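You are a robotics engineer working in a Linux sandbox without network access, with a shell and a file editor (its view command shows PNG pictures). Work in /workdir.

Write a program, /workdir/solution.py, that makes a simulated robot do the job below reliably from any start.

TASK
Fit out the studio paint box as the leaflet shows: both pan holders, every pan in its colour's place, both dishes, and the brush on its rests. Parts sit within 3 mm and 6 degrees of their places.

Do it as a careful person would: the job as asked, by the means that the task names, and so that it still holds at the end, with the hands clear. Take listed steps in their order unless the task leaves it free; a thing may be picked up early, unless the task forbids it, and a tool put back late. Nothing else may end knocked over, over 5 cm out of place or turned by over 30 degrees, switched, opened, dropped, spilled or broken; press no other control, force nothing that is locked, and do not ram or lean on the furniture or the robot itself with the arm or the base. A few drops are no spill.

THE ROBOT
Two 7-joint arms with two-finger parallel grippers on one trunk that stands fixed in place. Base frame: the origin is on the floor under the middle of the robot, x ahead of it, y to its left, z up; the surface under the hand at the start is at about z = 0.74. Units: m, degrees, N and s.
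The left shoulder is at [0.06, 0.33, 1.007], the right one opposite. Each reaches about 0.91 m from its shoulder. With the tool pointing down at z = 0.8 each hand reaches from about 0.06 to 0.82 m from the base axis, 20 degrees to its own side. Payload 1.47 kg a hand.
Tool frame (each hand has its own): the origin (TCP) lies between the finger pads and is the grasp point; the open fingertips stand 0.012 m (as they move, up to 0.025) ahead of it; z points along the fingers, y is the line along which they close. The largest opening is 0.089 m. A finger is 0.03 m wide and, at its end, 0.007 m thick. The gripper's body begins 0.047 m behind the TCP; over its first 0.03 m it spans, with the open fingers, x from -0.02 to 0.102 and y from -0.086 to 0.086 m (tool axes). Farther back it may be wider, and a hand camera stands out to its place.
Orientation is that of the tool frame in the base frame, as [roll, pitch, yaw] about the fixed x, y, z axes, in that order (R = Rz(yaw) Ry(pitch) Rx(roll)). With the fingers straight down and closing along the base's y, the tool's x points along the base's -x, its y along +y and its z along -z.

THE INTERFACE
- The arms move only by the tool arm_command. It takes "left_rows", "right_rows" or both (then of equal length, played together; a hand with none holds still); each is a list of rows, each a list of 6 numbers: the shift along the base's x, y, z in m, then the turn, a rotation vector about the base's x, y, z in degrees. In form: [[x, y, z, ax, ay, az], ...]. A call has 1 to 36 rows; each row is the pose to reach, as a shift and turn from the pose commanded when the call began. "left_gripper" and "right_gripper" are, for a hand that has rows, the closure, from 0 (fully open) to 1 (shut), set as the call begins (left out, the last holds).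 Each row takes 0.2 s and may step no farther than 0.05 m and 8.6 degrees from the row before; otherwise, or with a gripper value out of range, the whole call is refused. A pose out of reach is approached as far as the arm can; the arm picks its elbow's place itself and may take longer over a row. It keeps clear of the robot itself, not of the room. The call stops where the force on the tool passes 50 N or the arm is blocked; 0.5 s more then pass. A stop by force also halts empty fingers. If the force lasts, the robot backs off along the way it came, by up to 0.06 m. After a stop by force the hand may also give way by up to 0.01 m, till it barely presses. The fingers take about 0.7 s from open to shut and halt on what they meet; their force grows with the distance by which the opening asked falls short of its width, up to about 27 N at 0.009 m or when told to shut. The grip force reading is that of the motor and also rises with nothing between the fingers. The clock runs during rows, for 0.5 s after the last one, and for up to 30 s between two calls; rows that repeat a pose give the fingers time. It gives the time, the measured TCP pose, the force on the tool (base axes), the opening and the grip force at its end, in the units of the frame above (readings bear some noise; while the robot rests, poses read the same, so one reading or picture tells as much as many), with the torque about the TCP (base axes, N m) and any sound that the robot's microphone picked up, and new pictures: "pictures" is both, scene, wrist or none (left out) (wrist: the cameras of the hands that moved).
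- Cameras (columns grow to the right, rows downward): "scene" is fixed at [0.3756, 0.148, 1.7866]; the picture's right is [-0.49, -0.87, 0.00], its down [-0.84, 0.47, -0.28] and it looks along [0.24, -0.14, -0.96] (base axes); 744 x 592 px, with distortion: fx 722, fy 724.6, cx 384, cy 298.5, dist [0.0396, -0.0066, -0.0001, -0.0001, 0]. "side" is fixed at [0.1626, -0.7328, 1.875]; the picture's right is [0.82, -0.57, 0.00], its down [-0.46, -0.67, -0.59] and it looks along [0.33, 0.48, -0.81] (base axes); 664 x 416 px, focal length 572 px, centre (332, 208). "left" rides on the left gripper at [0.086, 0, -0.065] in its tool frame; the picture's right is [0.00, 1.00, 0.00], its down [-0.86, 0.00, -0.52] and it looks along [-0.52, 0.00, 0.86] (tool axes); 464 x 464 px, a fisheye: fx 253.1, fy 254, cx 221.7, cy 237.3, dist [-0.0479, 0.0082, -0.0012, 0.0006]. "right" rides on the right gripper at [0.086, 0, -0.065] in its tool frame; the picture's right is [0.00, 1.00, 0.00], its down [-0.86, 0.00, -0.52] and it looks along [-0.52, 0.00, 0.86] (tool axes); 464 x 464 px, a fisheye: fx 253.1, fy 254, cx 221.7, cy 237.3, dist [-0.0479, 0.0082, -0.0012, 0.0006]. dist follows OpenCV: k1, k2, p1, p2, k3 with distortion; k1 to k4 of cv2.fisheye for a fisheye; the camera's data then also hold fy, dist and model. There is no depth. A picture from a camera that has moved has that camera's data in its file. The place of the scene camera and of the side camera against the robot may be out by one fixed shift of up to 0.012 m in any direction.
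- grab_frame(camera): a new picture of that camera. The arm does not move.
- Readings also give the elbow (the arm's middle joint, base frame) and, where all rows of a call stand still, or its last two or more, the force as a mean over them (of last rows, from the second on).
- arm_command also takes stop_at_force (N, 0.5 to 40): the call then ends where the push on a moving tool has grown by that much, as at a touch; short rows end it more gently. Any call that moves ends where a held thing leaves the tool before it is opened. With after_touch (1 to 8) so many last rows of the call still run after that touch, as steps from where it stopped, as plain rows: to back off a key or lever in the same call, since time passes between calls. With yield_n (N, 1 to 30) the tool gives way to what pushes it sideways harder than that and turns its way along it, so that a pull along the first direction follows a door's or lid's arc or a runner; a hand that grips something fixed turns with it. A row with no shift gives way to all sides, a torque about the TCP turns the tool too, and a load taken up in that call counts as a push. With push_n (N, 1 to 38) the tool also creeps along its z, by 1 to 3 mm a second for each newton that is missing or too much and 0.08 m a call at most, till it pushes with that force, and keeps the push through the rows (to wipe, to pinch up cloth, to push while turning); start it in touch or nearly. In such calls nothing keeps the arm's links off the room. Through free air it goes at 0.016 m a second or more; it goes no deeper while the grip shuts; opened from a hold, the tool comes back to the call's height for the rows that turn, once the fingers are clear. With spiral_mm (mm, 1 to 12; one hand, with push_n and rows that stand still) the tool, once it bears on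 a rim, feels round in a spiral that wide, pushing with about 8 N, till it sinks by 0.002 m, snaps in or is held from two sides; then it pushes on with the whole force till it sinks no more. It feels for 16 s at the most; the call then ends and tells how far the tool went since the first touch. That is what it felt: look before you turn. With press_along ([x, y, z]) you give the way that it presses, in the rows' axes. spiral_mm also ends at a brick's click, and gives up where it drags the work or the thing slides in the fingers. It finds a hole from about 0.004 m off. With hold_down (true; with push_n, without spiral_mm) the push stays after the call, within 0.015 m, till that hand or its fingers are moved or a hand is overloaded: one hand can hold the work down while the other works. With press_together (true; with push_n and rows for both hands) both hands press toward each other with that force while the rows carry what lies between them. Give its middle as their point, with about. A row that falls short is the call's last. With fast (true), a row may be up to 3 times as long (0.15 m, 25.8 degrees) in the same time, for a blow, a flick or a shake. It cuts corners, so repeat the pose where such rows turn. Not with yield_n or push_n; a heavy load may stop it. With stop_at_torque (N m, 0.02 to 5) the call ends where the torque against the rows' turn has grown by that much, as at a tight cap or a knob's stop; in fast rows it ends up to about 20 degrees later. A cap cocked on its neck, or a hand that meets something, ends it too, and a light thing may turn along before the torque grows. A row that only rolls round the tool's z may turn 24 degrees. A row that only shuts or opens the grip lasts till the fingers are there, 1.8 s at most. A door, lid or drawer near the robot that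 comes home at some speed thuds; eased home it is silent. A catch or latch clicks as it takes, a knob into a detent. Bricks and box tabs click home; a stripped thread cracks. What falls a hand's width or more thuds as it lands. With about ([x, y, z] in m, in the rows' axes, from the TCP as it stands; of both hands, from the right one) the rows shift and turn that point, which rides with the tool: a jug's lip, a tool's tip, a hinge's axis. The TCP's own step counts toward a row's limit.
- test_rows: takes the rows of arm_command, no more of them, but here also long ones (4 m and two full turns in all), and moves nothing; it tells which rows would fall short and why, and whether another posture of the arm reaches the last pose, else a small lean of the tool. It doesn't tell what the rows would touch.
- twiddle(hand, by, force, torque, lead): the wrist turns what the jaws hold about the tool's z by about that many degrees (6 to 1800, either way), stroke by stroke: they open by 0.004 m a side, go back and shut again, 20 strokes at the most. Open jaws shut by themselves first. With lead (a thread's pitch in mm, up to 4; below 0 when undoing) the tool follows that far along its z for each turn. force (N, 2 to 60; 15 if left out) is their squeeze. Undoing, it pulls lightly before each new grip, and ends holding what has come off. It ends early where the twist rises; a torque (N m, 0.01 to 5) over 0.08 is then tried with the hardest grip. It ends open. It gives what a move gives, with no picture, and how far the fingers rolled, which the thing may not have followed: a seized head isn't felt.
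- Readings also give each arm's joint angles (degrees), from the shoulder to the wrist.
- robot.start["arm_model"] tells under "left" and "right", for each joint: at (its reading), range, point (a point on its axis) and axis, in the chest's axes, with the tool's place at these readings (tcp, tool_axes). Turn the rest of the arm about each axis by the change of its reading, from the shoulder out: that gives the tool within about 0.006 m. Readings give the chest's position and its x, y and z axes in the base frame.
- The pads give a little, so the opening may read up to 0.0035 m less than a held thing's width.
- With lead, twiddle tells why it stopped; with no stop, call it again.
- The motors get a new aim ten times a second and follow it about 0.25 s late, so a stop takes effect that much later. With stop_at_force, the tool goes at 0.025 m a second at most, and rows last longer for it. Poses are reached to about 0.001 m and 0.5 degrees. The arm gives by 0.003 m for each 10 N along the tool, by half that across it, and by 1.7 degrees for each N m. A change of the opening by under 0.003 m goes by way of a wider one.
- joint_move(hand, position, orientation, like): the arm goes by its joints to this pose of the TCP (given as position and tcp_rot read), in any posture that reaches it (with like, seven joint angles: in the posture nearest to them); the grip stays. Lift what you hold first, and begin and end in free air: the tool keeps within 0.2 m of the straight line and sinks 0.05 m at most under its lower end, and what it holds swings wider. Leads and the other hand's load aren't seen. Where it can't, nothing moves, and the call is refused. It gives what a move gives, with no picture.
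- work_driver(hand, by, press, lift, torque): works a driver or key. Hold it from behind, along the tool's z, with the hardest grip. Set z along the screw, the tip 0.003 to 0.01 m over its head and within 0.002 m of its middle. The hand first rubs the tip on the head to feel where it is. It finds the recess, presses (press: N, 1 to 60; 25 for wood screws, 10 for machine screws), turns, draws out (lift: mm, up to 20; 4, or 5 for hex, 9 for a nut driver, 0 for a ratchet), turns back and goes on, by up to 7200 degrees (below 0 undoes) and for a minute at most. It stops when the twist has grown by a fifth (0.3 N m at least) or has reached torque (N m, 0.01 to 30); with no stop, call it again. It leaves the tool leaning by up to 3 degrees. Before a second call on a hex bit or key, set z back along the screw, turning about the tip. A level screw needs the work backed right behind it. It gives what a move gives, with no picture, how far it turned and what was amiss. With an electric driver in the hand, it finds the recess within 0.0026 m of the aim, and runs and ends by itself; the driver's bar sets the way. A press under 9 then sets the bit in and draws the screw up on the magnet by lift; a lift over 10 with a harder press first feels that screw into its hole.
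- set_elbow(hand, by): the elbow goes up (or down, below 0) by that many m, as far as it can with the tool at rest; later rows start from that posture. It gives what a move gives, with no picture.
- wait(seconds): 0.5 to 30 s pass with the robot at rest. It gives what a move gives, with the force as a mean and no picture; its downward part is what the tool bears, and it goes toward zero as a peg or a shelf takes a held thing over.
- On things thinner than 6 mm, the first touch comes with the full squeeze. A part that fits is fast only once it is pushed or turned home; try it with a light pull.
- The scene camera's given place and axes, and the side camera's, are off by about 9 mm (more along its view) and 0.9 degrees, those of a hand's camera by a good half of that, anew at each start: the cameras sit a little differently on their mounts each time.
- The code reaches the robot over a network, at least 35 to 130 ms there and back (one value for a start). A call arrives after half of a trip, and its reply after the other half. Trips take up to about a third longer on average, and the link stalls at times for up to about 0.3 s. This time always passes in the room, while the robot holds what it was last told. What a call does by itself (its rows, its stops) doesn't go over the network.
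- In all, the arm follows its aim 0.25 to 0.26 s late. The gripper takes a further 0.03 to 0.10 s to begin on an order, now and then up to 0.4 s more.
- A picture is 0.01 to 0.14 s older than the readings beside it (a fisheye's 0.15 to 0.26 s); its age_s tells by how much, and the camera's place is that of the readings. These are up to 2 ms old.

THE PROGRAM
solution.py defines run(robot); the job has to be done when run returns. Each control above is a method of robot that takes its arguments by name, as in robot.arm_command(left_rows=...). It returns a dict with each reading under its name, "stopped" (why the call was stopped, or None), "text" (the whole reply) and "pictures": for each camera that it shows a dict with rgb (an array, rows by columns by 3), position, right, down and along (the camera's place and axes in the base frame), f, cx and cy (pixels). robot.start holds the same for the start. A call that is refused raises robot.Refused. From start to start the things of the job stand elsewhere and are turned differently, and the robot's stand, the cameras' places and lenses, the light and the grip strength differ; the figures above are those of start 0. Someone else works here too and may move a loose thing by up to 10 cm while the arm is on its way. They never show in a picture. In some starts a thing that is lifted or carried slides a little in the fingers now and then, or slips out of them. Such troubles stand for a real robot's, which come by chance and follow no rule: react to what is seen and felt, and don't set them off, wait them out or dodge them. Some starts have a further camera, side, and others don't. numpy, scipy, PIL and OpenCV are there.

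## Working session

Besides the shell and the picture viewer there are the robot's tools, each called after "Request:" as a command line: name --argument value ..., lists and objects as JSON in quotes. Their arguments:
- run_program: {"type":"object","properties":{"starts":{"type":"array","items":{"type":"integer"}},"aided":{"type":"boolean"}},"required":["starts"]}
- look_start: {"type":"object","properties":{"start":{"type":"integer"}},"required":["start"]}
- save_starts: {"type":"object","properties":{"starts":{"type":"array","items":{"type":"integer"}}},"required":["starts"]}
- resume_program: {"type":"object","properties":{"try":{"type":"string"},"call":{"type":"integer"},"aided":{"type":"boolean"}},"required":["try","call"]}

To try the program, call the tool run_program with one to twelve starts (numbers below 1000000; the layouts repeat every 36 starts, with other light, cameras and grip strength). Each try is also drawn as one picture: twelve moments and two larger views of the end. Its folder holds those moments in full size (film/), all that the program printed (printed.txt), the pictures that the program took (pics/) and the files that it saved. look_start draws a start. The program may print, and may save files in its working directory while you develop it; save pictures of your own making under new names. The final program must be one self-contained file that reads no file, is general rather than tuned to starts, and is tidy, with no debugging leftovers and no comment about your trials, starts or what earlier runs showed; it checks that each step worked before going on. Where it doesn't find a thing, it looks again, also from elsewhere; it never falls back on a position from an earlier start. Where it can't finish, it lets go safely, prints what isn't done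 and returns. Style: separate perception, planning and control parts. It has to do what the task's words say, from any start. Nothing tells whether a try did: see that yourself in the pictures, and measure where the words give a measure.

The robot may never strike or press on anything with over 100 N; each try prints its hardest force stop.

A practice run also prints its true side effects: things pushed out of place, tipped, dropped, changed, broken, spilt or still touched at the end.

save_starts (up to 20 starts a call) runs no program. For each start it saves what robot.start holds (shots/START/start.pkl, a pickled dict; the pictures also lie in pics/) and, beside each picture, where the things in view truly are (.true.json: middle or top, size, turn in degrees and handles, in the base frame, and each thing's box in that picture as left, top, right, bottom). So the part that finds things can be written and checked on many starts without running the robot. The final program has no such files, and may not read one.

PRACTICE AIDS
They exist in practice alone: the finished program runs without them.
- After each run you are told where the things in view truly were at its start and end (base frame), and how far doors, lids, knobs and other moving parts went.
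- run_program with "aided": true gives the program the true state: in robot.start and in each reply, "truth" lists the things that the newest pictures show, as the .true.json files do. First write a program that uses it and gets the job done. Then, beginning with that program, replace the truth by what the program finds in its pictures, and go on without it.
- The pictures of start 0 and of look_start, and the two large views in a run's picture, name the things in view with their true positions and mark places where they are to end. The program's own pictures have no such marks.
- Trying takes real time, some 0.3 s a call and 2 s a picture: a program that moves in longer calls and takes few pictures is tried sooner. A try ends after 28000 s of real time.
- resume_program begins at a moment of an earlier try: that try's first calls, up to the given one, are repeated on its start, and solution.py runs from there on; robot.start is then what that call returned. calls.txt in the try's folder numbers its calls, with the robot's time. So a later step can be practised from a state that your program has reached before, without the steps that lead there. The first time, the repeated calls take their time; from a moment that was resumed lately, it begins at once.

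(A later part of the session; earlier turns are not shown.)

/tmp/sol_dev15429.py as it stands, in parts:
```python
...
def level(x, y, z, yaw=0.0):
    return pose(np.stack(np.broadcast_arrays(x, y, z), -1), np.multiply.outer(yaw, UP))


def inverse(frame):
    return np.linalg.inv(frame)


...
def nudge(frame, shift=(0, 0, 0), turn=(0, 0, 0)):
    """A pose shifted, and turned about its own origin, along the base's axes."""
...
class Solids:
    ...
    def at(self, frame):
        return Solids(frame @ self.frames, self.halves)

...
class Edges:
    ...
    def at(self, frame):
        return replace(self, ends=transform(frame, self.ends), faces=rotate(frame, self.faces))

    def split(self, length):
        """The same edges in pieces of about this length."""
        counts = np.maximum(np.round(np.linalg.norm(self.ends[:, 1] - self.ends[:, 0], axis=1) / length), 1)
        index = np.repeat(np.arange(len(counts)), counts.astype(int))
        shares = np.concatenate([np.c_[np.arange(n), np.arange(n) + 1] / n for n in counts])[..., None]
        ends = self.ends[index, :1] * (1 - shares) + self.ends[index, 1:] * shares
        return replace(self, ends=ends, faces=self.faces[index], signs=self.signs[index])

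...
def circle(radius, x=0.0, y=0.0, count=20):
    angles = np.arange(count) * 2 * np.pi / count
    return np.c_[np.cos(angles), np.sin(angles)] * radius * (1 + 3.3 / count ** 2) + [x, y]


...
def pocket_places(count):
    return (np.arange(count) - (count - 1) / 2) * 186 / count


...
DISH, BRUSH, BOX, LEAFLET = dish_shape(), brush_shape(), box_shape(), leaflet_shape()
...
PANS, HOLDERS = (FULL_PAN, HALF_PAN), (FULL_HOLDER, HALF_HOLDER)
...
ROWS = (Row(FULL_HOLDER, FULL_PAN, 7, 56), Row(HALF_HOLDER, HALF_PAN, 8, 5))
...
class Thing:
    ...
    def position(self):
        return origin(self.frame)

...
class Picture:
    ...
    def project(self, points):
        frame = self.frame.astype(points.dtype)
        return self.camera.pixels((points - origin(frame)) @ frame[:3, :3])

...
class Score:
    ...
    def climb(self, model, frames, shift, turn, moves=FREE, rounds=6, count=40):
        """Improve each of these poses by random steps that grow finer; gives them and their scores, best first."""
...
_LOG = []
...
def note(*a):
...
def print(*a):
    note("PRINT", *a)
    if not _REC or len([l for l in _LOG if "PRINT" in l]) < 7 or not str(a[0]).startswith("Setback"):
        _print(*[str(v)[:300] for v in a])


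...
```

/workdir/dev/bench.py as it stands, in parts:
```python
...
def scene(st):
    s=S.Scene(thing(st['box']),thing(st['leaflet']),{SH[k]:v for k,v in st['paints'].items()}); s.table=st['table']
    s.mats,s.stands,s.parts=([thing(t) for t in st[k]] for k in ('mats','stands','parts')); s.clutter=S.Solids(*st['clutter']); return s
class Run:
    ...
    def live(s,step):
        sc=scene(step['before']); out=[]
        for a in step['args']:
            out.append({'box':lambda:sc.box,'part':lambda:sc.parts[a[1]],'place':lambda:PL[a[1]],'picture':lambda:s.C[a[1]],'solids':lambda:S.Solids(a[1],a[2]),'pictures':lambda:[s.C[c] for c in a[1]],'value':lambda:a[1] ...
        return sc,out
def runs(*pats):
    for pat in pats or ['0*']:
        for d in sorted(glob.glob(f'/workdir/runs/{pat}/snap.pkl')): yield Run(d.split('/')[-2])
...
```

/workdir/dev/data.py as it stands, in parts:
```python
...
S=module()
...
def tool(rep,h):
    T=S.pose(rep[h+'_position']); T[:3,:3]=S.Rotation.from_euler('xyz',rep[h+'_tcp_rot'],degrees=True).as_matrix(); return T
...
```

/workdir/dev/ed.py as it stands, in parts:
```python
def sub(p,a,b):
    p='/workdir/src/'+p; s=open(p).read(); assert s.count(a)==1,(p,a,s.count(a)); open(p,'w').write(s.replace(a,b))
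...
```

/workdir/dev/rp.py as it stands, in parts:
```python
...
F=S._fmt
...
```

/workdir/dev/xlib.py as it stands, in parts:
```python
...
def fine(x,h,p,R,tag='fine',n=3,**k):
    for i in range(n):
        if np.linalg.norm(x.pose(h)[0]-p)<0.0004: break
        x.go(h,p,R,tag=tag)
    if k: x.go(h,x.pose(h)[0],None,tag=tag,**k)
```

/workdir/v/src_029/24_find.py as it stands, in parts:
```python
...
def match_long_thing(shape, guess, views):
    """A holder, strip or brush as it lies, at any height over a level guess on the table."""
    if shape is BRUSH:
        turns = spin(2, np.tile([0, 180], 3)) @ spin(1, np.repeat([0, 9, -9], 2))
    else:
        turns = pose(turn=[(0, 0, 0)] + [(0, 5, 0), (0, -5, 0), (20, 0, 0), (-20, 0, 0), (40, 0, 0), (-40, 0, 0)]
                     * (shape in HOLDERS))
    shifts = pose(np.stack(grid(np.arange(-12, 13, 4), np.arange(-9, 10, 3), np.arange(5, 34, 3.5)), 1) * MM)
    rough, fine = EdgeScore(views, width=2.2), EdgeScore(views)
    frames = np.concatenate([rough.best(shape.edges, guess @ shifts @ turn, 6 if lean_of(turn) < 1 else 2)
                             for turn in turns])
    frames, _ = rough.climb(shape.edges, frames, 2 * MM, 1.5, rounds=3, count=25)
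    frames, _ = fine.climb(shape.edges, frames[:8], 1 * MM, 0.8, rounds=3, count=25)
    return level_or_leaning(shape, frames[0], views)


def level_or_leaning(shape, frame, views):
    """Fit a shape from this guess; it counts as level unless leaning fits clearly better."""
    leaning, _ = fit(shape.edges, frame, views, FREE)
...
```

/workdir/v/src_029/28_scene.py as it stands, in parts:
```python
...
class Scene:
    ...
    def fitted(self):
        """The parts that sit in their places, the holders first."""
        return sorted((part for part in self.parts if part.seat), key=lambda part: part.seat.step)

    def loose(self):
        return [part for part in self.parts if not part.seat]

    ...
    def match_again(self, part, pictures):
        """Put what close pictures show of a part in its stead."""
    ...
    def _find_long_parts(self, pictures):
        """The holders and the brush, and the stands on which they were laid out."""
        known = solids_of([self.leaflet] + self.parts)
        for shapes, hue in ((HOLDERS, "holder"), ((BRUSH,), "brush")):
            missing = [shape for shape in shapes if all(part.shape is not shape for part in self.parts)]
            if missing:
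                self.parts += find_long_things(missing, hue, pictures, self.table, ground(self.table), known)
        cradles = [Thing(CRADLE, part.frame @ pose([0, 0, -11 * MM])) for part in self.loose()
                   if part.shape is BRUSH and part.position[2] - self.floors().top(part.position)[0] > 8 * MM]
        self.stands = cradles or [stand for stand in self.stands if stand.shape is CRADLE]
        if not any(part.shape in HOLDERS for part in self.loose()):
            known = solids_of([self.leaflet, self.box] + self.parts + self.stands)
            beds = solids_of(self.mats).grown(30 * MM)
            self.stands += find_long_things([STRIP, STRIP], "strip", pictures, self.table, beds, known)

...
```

```bash
cd /workdir/dev && cat ../v/snap.log; cat rp.py | head -60; cat > t74.py <<'E'
from bench import *
MM=S.MM
r=Run('029_start86')
def draw(pic,items,name,z=3):
    im=cv2.resize(np.clip(pic.image*170,0,255).astype(np.uint8),None,fx=z,fy=z,interpolation=cv2.INTER_CUBIC)[...,::-1].copy()
    for edges,frame,col in items:
        e=edges.split(5*MM).at(frame).ends
        for a in pic.project(e.mean(1)): cv2.circle(im,tuple(np.round((a+.5)*z*16-8).astype(int)),18,col,-1,cv2.LINE_AA,4)
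    return im
ims=[]
for st in r.steps:
    if st['kind']=='track' and st['call'] in (116,119):
        sc,args=r.live(st); af=scene(st['after']); pic=args[1]
        if st['call']==116:
            h=[p for p in af.parts if p.shape is S.HALF_HOLDER][0]; ims.append(draw(pic,[(h.shape.edges,h.frame,(0,0,255))],'')); held=S.inverse(tool(r.log[118][2],'right'))@h.frame
        else: ims.append(draw(pic,[(S.BOX.edges,af.box.frame,(0,255,0)),(h.shape.edges,pic.tool@S.nudge(held,[0,-held[1,3],0]),(0,0,255))],''))
cv2.imwrite('/workdir/v/a.png',np.hstack([i[:1250,330:1050] for i in ims]))
E
python t74.py
```

```text
from data import *
import time
def replay(path,n0=30):
    cams,P,log=load(path); first=P[:n0]
    for c in cams.values(): S.balance_colours(c,first[:18])
    box=S.find_box(first[:18],.74); S.calibrate(list(cams.values()),first,box)
    return cams,P,box,{p.call:p for p in P}
def crop(p,c,r=24,k=4,gain=150):
    u=p.project(c[None])[0]; M=np.array([[k,0,r*k-k*u[0]],[0,k,r*k-k*u[1]]],np.float32)
    return cv2.warpAffine(bgr(p.image*gain),M,(2*r*k,2*r*k),flags=cv2.INTER_CUBIC),M
def overlay(im,M,p,edges,frame,col=(0,0,255)):
    px,clear=S.draw_edges(edges,frame[None],p)
    for a,b in px[0][clear[0]]:
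        cv2.line(im,tuple(np.round((M@np.r_[a,1])*16).astype(int)),tuple(np.round((M@np.r_[b,1])*16).astype(int)),col,1,cv2.LINE_AA,4)
F=S._fmt
def delta(a,b): return F(S.nudge(S.pose(),S.origin(a)-S.origin(b),S.turn_of(a@S.inverse(b))))Traceback (most recent call last):
  File "/workdir/dev/t74.py", line 3, in <module>
    r=Run('029_start86')
  File "/workdir/dev/bench.py", line 12, in __init__
    s.name=name; s.start=int(name.split('start')[1]); d=pickle.load(open(f'/workdir/runs/{name}/snap.pkl','rb')); s.steps=d['steps']
                                                                    ~~~~^^^^^^^^^^^^^^^^^^^^^^^^^^^^^^^^^^^^^^^
FileNotFoundError: [Errno 2] No such file or directory: '/workdir/runs/029_start86/snap.pkl'
```

View /workdir/v/a.png

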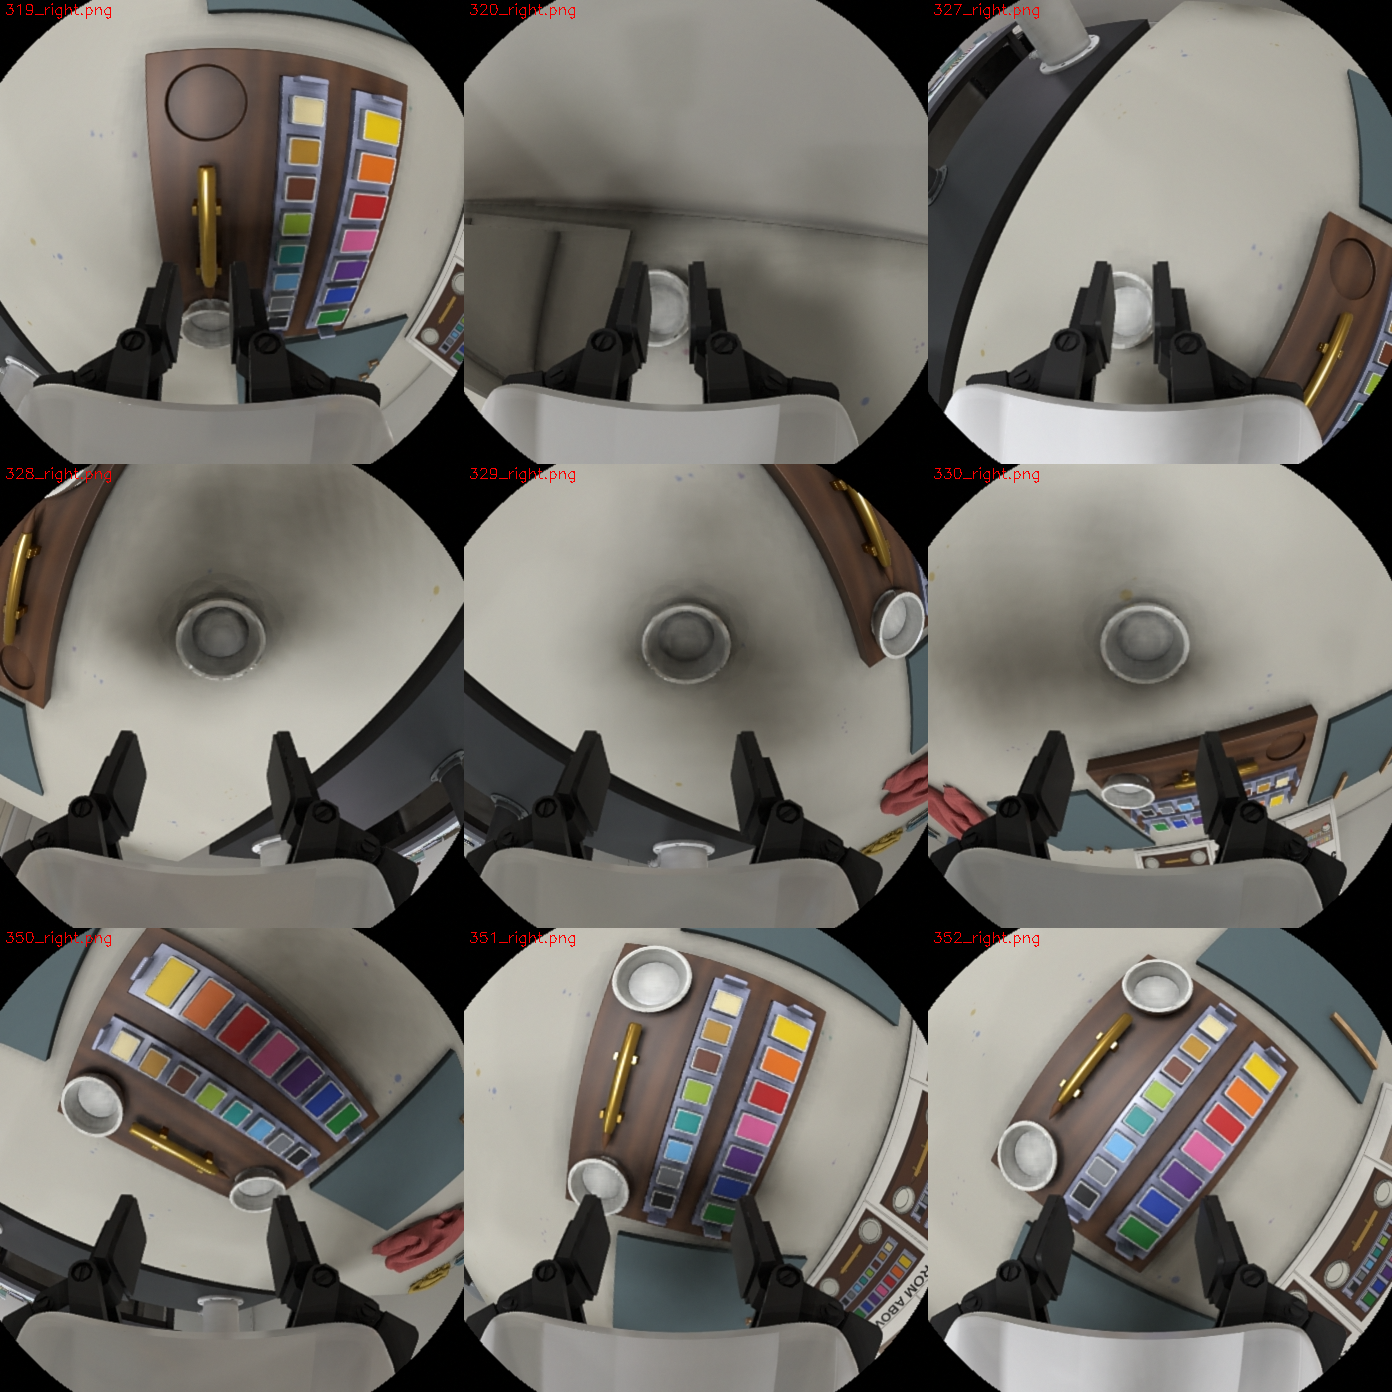

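```bash
cd /workdir/dev && for i in $(seq 100); do [ -f ../runs/029_start86/snap.pkl ] && break; sleep 3; done; sleep 2; tail -1 ../v/snap.log; python t74.py
```

```text
029_start86 61 451 452
```

View /workdir/v/a.png

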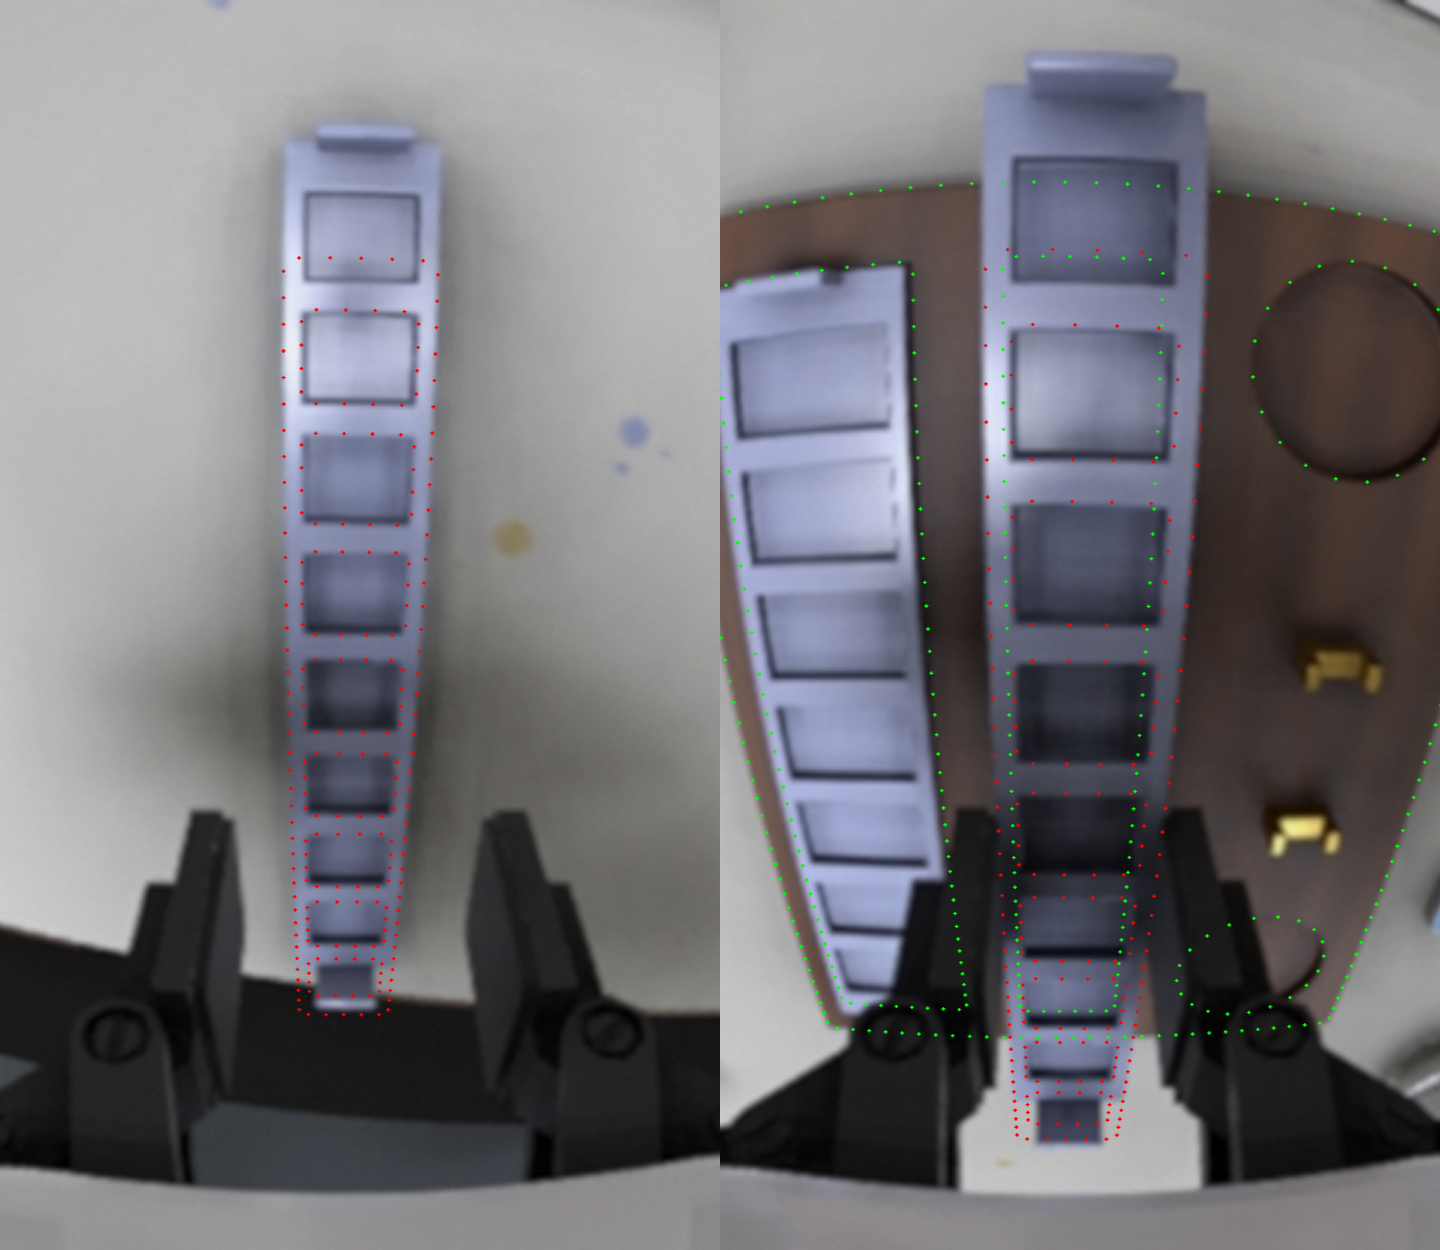

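```bash
cd /workdir/dev && python - <<'E'
from ed import *
sub('24_find.py','''    frames, _ = fine.climb(shape.edges, frames[:8], 1 * MM, 0.8, rounds=3, count=25)
''','''    frames, _ = fine.climb(shape.edges, frames[:8], 1 * MM, 0.8, rounds=3, count=25)
    if shape in HOLDERS:  # Most of its edges also match when it is shifted by whole pockets.
        pitch = np.diff(pocket_places(ROWS[HOLDERS.index(shape)].count))[0] * MM
        frames, scores = fine.climb(shape.edges, frames[0] @ level(pitch * np.arange(-2, 3), 0, 0), 0.5 * MM, 0.3, rounds=3, count=25)
        note("pockets", shape.name, np.round(scores, 2), np.round((inverse(frames[0]) @ frames)[:, 0, 3] / pitch))
''')
sub('28_scene.py','''        if not any(part.shape in HOLDERS for part in self.loose()):
''','''        if not any(part.shape in HOLDERS and part.position[2] > self.table + 18 * MM for part in self.loose()):
''')
E
sh build.sh; ls ../runs/*/snap.pkl | wc -l; cat > t75.py <<'E'
from bench import *
import time
MM=S.MM
for r in runs(*sys.argv[1:]):
    for st in r.steps:
        if st['kind']=='match_again':
            sc,args=r.live(st)
            if args[0].shape in S.HOLDERS:
                old=scene(st['after']).parts[-1]; S._LOG.clear(); t=time.time(); sc.match_again(*args)
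                print(r.name,st['call'],F(old),'%.1f'%((S.inverse(old.frame)@sc.parts[-1].frame)[0,3]/MM),'q%.2f'%sc.parts[-1].quality,S._LOG[0].split('holder')[1],'%.1fs'%(time.time()-t),flush=True)
        elif st['kind']=='update' and st['call'] in (35,89,295) and '86' in r.name:
            sc,args=r.live(st); sc.parts=sc.fitted(); sc.mats=scene(st['after']).mats; S._LOG.clear(); sc._find_long_parts(args[0]); print(st['call'],[F(p) for p in sc.loose()+sc.stands],S._LOG)
E
timeout 400 python t75.py '029_start86' '025_*' '021_*' | cut -c1-600
```

```text
39
35 ['<full pan holder 728.1,212.5,761.9 y90 l0 q0.68>', '<half pan holder 790.1,212.5,761.9 y90 l0 q0.66>', '<brush 782.3,-312.4,758.6 y-90 l0 q0.83>', '<cradle 782.3,-312.4,747.6 y-90 l0 q1.00>'] ['0 pockets full pan holder [0.42 0.39 0.38 0.36 0.32] [ 0.  1. -1.  2. -2.]', '0 pockets half pan holder [0.67 0.61 0.58 0.56 0.5 ] [ 0.  1. -1.  2. -2.]', '0 pockets full pan holder [0.69 0.59 0.58 0.53 0.53] [ 0. -1.  1.  2. -2.]']
029_start86 38 <full pan holder 727.9,212.6,762.5 y90 l0 q0.74> -0.0 q0.74  [0.74 0.68 0.66 0.66 0.62] [ 0.  1. -1.  2. -2.] 0.3s
029_start86 54 <half pan holder 790.0,212.3,762.0 y90 l0 q0.74> 0.0 q0.74  [0.74 0.7  0.7  0.66 0.65] [ 0.  1. -1.  2. -2.] 0.3s
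029_start86 65 <half pan holder 369.8,-30.7,742.8 y11 l0 q0.71> 0.0 q0.71  [0.71 0.69 0.66 0.66 0.61] [ 0. -1. -2.  1.  2.] 0.4s
89 ['<half pan holder 344.6,-83.2,742.8 y11 l0 q0.50>', '<brush 782.3,-312.2,758.3 y-90 l0 q0.85>', '<cradle 782.3,-312.2,747.3 y-90 l0 q1.00>', '<strip 761.2,272.6,752.9 y90 l0 q0.83>', '<strip 761.2,152.1,752.7 y90 l0 q0.80>'] ['0 pockets half pan holder [0.53 0.5  0.46 0.46 0.43] [-0. -1. -2.  1. -3.]']
029_start86 92 <half pan holder 322.1,-87.4,743.0 y11 l0 q0.64> 23.2 q0.72  [0.72 0.68 0.65 0.6  0.57] [ 0.  1. -1. -2. -3.] 0.3s
029_start86 115 <half pan holder 339.8,-29.7,742.9 y12 l0 q0.65> 23.2 q0.70  [0.7  0.68 0.64 0.6  0.56] [ 0.  1. -1. -2. -3.] 0.3s
029_start86 138 <half pan holder 340.9,-29.4,743.0 y11 l0 q0.64> 23.2 q0.70  [0.7  0.68 0.64 0.6  0.56] [ 0.  1. -1. -2. -3.] 0.3s
029_start86 161 <half pan holder 340.0,-30.1,743.0 y12 l0 q0.64> 23.2 q0.70  [0.7  0.68 0.65 0.6  0.57] [ 0.  1. -1. -2. -3.] 0.3s
029_start86 184 <half pan holder 339.1,-30.1,742.4 y12 l0 q0.65> 23.2 q0.71  [0.71 0.69 0.65 0.6  0.57] [ 0.  1. -1. -2. -3.] 0.3s
029_start86 207 <half pan holder 340.0,-28.2,742.9 y12 l0 q0.64> 23.2 q0.70  [0.7  0.68 0.65 0.61 0.57] [ 0.  1. -1. -2. -3.] 0.3s
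029_start86 230 <half pan holder 340.1,-30.3,742.9 y12 l0 q0.64> 23.2 q0.69  [0.69 0.68 0.64 0.6  0.56] [ 0.  1. -1. -2. -3.] 0.3s
029_start86 253 <half pan holder 340.7,-30.0,743.0 y12 l0 q0.64> 23.2 q0.70  [0.7  0.68 0.64 0.6  0.57] [ 0.  1. -1. -2. -3.] 0.3s
029_start86 276 <half pan holder 339.7,-30.1,743.3 y12 l0 q0.64> 23.2 q0.69  [0.69 0.68 0.64 0.59 0.56] [ 0.  1. -1. -2. -3.] 0.3s
295 ['<half pan holder 362.1,-25.9,742.0 y12 l0 q0.54>', '<brush 781.9,-312.0,756.8 y-90 l0 q0.84>', '<cradle 781.9,-312.0,745.8 y-90 l0 q1.00>', '<strip 761.1,272.4,753.0 y90 l0 q0.82>', '<strip 761.2,152.1,752.5 y90 l0 q0.80>'] ['0 pockets half pan holder [0.55 0.52 0.49 0.47 0.43] [ 0. -1.  1. -2.  2.]']
025_start103 38 <full pan holder 677.7,262.3,762.7 y90 l0 q0.75> -0.0 q0.75  [0.75 0.7  0.67 0.66 0.62] [ 0.  1. -1.  2. -2.] 0.3s
025_start103 53 <half pan holder 739.9,262.2,762.7 y90 l0 q0.73> 0.0 q0.73  [0.73 0.69 0.67 0.66 0.62] [ 0.  1. -1.  2. -2.] 0.2s
021_start1 38 <full pan holder 677.7,312.2,762.4 y90 l0 q0.77> -0.0 q0.77  [0.78 0.71 0.71 0.67 0.65] [-0. -1.  1.  2. -2.] 0.3s
021_start1 52 <half pan holder 739.8,312.3,762.4 y90 l0 q0.76> 0.0 q0.76  [0.76 0.72 0.71 0.68 0.67] [ 0. -1.  1.  2. -2.] 0.2s
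021_start17 38 <full pan holder 677.8,311.8,762.3 y90 l0 q0.79> 0.0 q0.79  [0.79 0.71 0.71 0.67 0.66] [ 0. -1.  1.  2. -2.] 0.3s
021_start17 53 <half pan holder 740.0,312.0,762.6 y90 l0 q0.76> -0.0 q0.76  [0.76 0.71 0.71 0.67 0.66] [ 0. -1.  1. -2.  2.] 0.2s
```

```bash
cd /workdir; ls; wc -l src/*; cat src/24_find.py
```

```text
__pycache__
data
dev
pics
runs
shots
solution.py
src
start0
v
   210 src/00_head.py
    34 src/10_hand.py
   243 src/12_shapes.py
    89 src/20_camera.py
   223 src/22_fit.py
   216 src/24_find.py
   160 src/26_pans.py
   304 src/28_scene.py
    92 src/30_reach.py
   100 src/32_grips.py
   198 src/34_plan.py
   115 src/40_control.py
   384 src/50_job.py
  2368 total
# ----------------------------------------------------------------------------------------------
# Perception: the large things, found by their colours
# ----------------------------------------------------------------------------------------------

def balance_colours(camera, pictures):
    """Scale a camera's channels so that the table, which fills most of its pictures, reads 1."""
    values = np.concatenate([p.rgb[camera.mask(p.opening) > 0][::37] for p in pictures if p.camera is camera])
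    lightness = values.sum(1, dtype=float)
    camera.balance = (1 / np.median(values[lightness > np.median(lightness)], 0)).astype(np.float32)


def mosaic(pictures, points, layer=lambda picture: picture.image, focus=4):
    """What the pictures show at these points, the near and steep views counting most."""
    points = points.astype(np.float32)
    total, weight = 0.0, 1e-9
    for picture in pictures:
        pixels, sight = picture.project(points), picture.eye.astype(np.float32) - points
        share = picture.shows(pixels) * (0.25 * sight[..., 2] / np.einsum("...i,...i", sight, sight)) ** focus
        total = total + sample(layer(picture), pixels) * share[..., None]
        weight = weight + share
    return total / weight[..., None]


def hue_mask(colours, red, blue):
    """Where the ratios of red and of blue to green lie within these bounds."""
    green = colours[..., 1] + 1e-3
    r, b = colours[..., 0] / green, colours[..., 2] / green
    return ((red[0] < r) & (r < red[1]) & (blue[0] < b) & (b < blue[1]) & (green > 0.05)).astype(np.float32)


HUES = {"box": ((1.1, 1.6), (0.72, 1.05)), "mat": ((0.6, 0.94), (1.02, 1.2)), "holder": ((0.9, 1.05), (1.13, 1.5)),
        "brush": ((1.1, 1.6), (0.0, 0.65)), "table": ((0.93, 1.07), (0.92, 1.07)), "print": ((1.25, 2.0), (0.7, 1.1)),
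        "strip": ((1.05, 1.4), (0.55, 0.92))}
WORK_AREA = np.array([[0.2, -0.68], [1.0, 0.68]])


class Chart:
    """A grid over the table, for pictures from straight above; rows run along x."""

    def __init__(self, cell):
        self.cell = cell
        self.xy = np.stack(np.meshgrid(*(np.arange(*ends, cell) for ends in WORK_AREA.T), indexing="ij"), -1)

    def points(self, z):
        return np.concatenate([self.xy, np.full(self.xy.shape[:2] + (1,), z)], -1)

    def footprint(self, solids):
        mask = np.zeros(self.xy.shape[:2], np.uint8)
        for corners in solids.corners():
            cells = np.round((corners[:, :2] - self.xy[0, 0]) / self.cell)[:, ::-1].astype(np.int32)
            cv2.fillConvexPoly(mask, cv2.convexHull(cells), 1)
        return mask

    def best_rectangle(self, mask, size, border):
        """The place and yaw where a rectangle holds most of the mask, with least of it just outside."""
        reach = int((np.hypot(*size[:2]) / 2 + border) / self.cell)
        x, y = np.mgrid[-reach:reach + 1, -reach:reach + 1] * self.cell
        best = -np.inf, None, None
        for yaw in np.arange(0, 180, 4.0):
            c, s = np.cos(np.radians(yaw)), np.sin(np.radians(yaw))
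            outside = np.maximum(np.abs(c * x + s * y) - size[0] / 2, np.abs(c * y - s * x) - size[1] / 2)
            inner, outer = outside < 0, (outside >= 0) & (outside < border)
            response = cv2.filter2D(mask, -1, inner / inner.sum() - outer / outer.sum(), borderType=cv2.BORDER_CONSTANT)
            if response.max() > best[0]:
                best = response.max(), self.xy.reshape(-1, 2)[response.argmax()], yaw
        return best


def find_box(pictures, table):
    chart = Chart(4 * MM)
    top = table + BOX.size[2]
    wood = hue_mask(mosaic(pictures, chart.points(top)), *HUES["box"])
    cover, place, yaw = chart.best_rectangle(wood, BOX.size, 16 * MM)
    if cover < 0.25:
        return None
    frames = level(*place, top, yaw + np.array([0, 180]))
    score = EdgeScore(best_pictures(pictures, origin(frames[0]), 8), width=2.5)
    frames, scores = score.climb(BOX.edges, frames, 4 * MM, 2, SLIDING)
    return Thing(BOX, frames[0], scores[0])


def calibrate(cameras, pictures, box):
    """Fit the cameras' mounts and the box's pose together, trying the box either way round."""
    views = [p for camera in cameras
             for p in best_pictures([p for p in pictures if p.camera is camera], box.position, 9)]
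    outline = Edges.outline(rectangle(*BOX.size[:2] / MM), 0)
    frame, _ = fit(outline, box.frame, views, LEVEL, (16, 12, 8, 5, 3), cameras=cameras)
    frames = frame @ spin(2, np.array([0, 180]))
    frame = frames[EdgeScore(views, width=1.8)(BOX.edges, frames).argmax()]
    box.frame, box.quality = fit(BOX.edges, frame, views, LEVEL, (3, 2, 1.5, 1.5), cameras=cameras)


def find_mats(pictures, table):
    chart = Chart(4 * MM)
    top = table + MAT.size[2]
    colours = mosaic(pictures, chart.points(top))
    mask = np.maximum(hue_mask(colours, *HUES["mat"]), hue_mask(colours, *HUES["holder"]))
    mats = []
    while True:
        cover, place, yaw = chart.best_rectangle(mask, MAT.size, 16 * MM)
        if cover < 0.5:
            return mats
        guess = level(*place, top - MAT.size[2] / 2, yaw)
        views = best_pictures(pictures, origin(guess), 8)
        frames, _ = EdgeScore(views, width=2.5).climb(MAT.edges, guess[None], 5 * MM, 2, SLIDING, count=100)
        mats.append(Thing(MAT, *fit(MAT.edges, frames[0], views, SLIDING)))
        mask[chart.footprint(mats[-1].solids) > 0] = 0


def find_leaflet(pictures, table):
    """Slide the board's plane away from the robot until its two large brown panels appear on it."""
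    cell = 6 * MM
    depths, sideways, heights = np.arange(0.6, 1.0, cell), np.arange(-0.5, 0.5, cell), np.arange(0, 0.13, cell)
    boards = level(depths, 0, table, -90)
    u, v = np.meshgrid(sideways, heights)
    points = transform(boards @ LEAFLET_SLOPE, np.c_[u.ravel(), v.ravel(), 0 * u.ravel()])
    brown = mosaic(pictures, points, lambda p: hue_mask(p.image, *HUES["print"])[..., None].repeat(2, 2), focus=2)
    u, v = np.meshgrid(np.arange(-35, 36) * cell / MM, heights / MM)
    panels = sum((x0 < u) & (u < x1) & (y0 < v) & (v < y1) for x0, x1, y0, y1 in LEAFLET_PANELS).astype(np.float32)
    fits = np.array([cv2.matchTemplate(layer, panels - panels.mean(), cv2.TM_CCORR)[0]
                     for layer in brown[..., 0].reshape(len(depths), len(heights), -1).astype(np.float32)])
    i, j = np.unravel_index(fits.argmax(), fits.shape)
    frame = boards[i] @ pose([sideways[j + 35], 0, 0])
    views = best_pictures(pictures, origin(frame @ LEAFLET_SLOPE @ pose([0.05, 0.06, 0])), 6)
    frames, _ = EdgeScore(views, width=3).climb(LEAFLET.edges, frame[None], 6 * MM, 2, SLIDING, count=150)
    leaflet = Thing(LEAFLET, *fit(LEAFLET.edges, frames[0], views, SLIDING, (5, 3, 2)))
    return leaflet if leaflet.quality > 0.3 else None


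def read_leaflet(pictures, leaflet):
    """The colour that the leaflet's view from above shows in each pocket, for each size of pan."""
    paints = {}
    for row in ROWS:
        pockets = np.c_[pocket_places(row.count), np.full(row.count, row.y)]
        spots = np.c_[LEAFLET_PLAN_MIDDLE + LEAFLET_PLAN_SCALE * pockets, np.zeros(row.count)] * MM
        spots = transform(leaflet.frame @ LEAFLET_SLOPE, spots)
        printed = np.array([colour_at(spot, best_pictures(pictures, spot, 3)) for spot in spots])
        paints[row.pan] = printed / LEAFLET_SHADE
    return paints


def colour_at(point, views):
    """The colour there; the darker readings count most, since glare only lightens."""
    patch = np.stack(grid([-1, 0, 1], [-1, 0, 1]), -1)
    readings = [sample(p.image, p.project(point[None]) + patch).mean(0) for p in views]
    return np.quantile(readings or [[0, 0, 0]], 0.35, axis=0)


def find_long_things(shapes, hue, pictures, table, beds, known):
    """One thing for each of these shapes: long patches of their colour, each matched in every way it can lie.

    They are sought on the `beds`, but not where `known` things stand.
    """
    chart = Chart(3 * MM)
    free = chart.footprint(beds) > chart.footprint(known)
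    masks = {z: hue_mask(mosaic(pictures, chart.points(z)), *HUES[hue]) * free for z in table + np.array([12, 25]) * MM}
    matches, smallest = [], shapes[-1]
    for _ in range(len(shapes) + 3):
        missing = Counter(shapes) - Counter(thing.shape for thing in matches if thing.quality > 0.6)
        cover, place, yaw, z = max(((*chart.best_rectangle(mask, smallest.size, 12 * MM), z)
                                    for z, mask in masks.items()), key=lambda patch: patch[0])
        if cover < 0.2 or not missing:
            break
        guess, views = level(*place, table, yaw), best_pictures(pictures, np.r_[place, z], 5)
        matches.append(max((match_long_thing(shape, guess, views) for shape in missing), key=lambda t: t.quality))
        for mask in masks.values():
            mask[chart.footprint(smallest.solids.at(guess).grown(8 * MM)) > 0] = 0
    matches = sorted((thing for thing in matches if thing.quality > 0.4), key=lambda thing: -thing.quality)
    return [thing for shape, count in Counter(shapes).items()
            for thing in [match for match in matches if match.shape is shape][:count]]


def match_long_thing(shape, guess, views):
    """A holder, strip or brush as it lies, at any height over a level guess on the table."""
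    if shape is BRUSH:
        turns = spin(2, np.tile([0, 180], 3)) @ spin(1, np.repeat([0, 9, -9], 2))
    else:
        turns = pose(turn=[(0, 0, 0)] + [(0, 5, 0), (0, -5, 0), (20, 0, 0), (-20, 0, 0), (40, 0, 0), (-40, 0, 0)]
                     * (shape in HOLDERS))
    shifts = pose(np.stack(grid(np.arange(-12, 13, 4), np.arange(-9, 10, 3), np.arange(5, 34, 3.5)), 1) * MM)
    rough, fine = EdgeScore(views, width=2.2), EdgeScore(views)
    frames = np.concatenate([rough.best(shape.edges, guess @ shifts @ turn, 6 if lean_of(turn) < 1 else 2)
                             for turn in turns])
    frames, _ = rough.climb(shape.edges, frames, 2 * MM, 1.5, rounds=3, count=25)
    frames, _ = fine.climb(shape.edges, frames[:8], 1 * MM, 0.8, rounds=3, count=25)
    if shape in HOLDERS:  # Most of its edges also match when it is shifted by whole pockets.
        pitch = np.diff(pocket_places(ROWS[HOLDERS.index(shape)].count))[0] * MM
        frames, scores = fine.climb(shape.edges, frames[0] @ level(pitch * np.arange(-2, 3), 0, 0), 0.5 * MM, 0.3, rounds=3, count=25)
        note("pockets", shape.name, np.round(scores, 2), np.round((inverse(frames[0]) @ frames)[:, 0, 3] / pitch))
    return level_or_leaning(shape, frames[0], views)


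def level_or_leaning(shape, frame, views):
    """Fit a shape from this guess; it counts as level unless leaning fits clearly better."""
    leaning, _ = fit(shape.edges, frame, views, FREE)
    leaning = shape.edges.facing(leaning, origin(leaning) + UP)
    flat, _ = fit(shape.edges, level(*origin(leaning), yaw_of(leaning)), views, LEVEL)
    scores = EdgeScore(views)(shape.edges, np.array([flat, leaning]))
    return Thing(shape, leaning, scores[1]) if scores[1] > scores[0] + 0.04 else Thing(shape, flat, scores[0])


def find_clutter(pictures, table, known):
    """Whatever else covers a wide patch of the table, or is no table at all, as low and high blocks."""
    chart = Chart(6 * MM)
    colours = mosaic(pictures, chart.points(table + 5 * MM))
    other = (hue_mask(colours, *HUES["table"]) == 0) & (chart.footprint(known.grown(8 * MM)) == 0)
    other = cv2.morphologyEx(other.astype(np.uint8), cv2.MORPH_CLOSE, np.ones((2, 2)))
    other &= cv2.dilate(cv2.morphologyEx(other, cv2.MORPH_OPEN, np.ones((7, 7))), np.ones((7, 7)))
    spans = []
    for mask, height in ((other, 12), (cv2.erode(other, np.ones((5, 5))), 45)):
        for x, row in zip(chart.xy[::2, 0, 0] / MM, mask[::2]):
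            ends = (np.flatnonzero(np.diff(np.r_[0, row, 0])) - 0.5) * chart.cell + chart.xy[0, 0, 1]
            spans += [(x - 6, x + 6, y0, y1, 0, height) for y0, y1 in ends.reshape(-1, 2) / MM]
    return Solids.spanning(*spans).at(level(0, 0, table))
```

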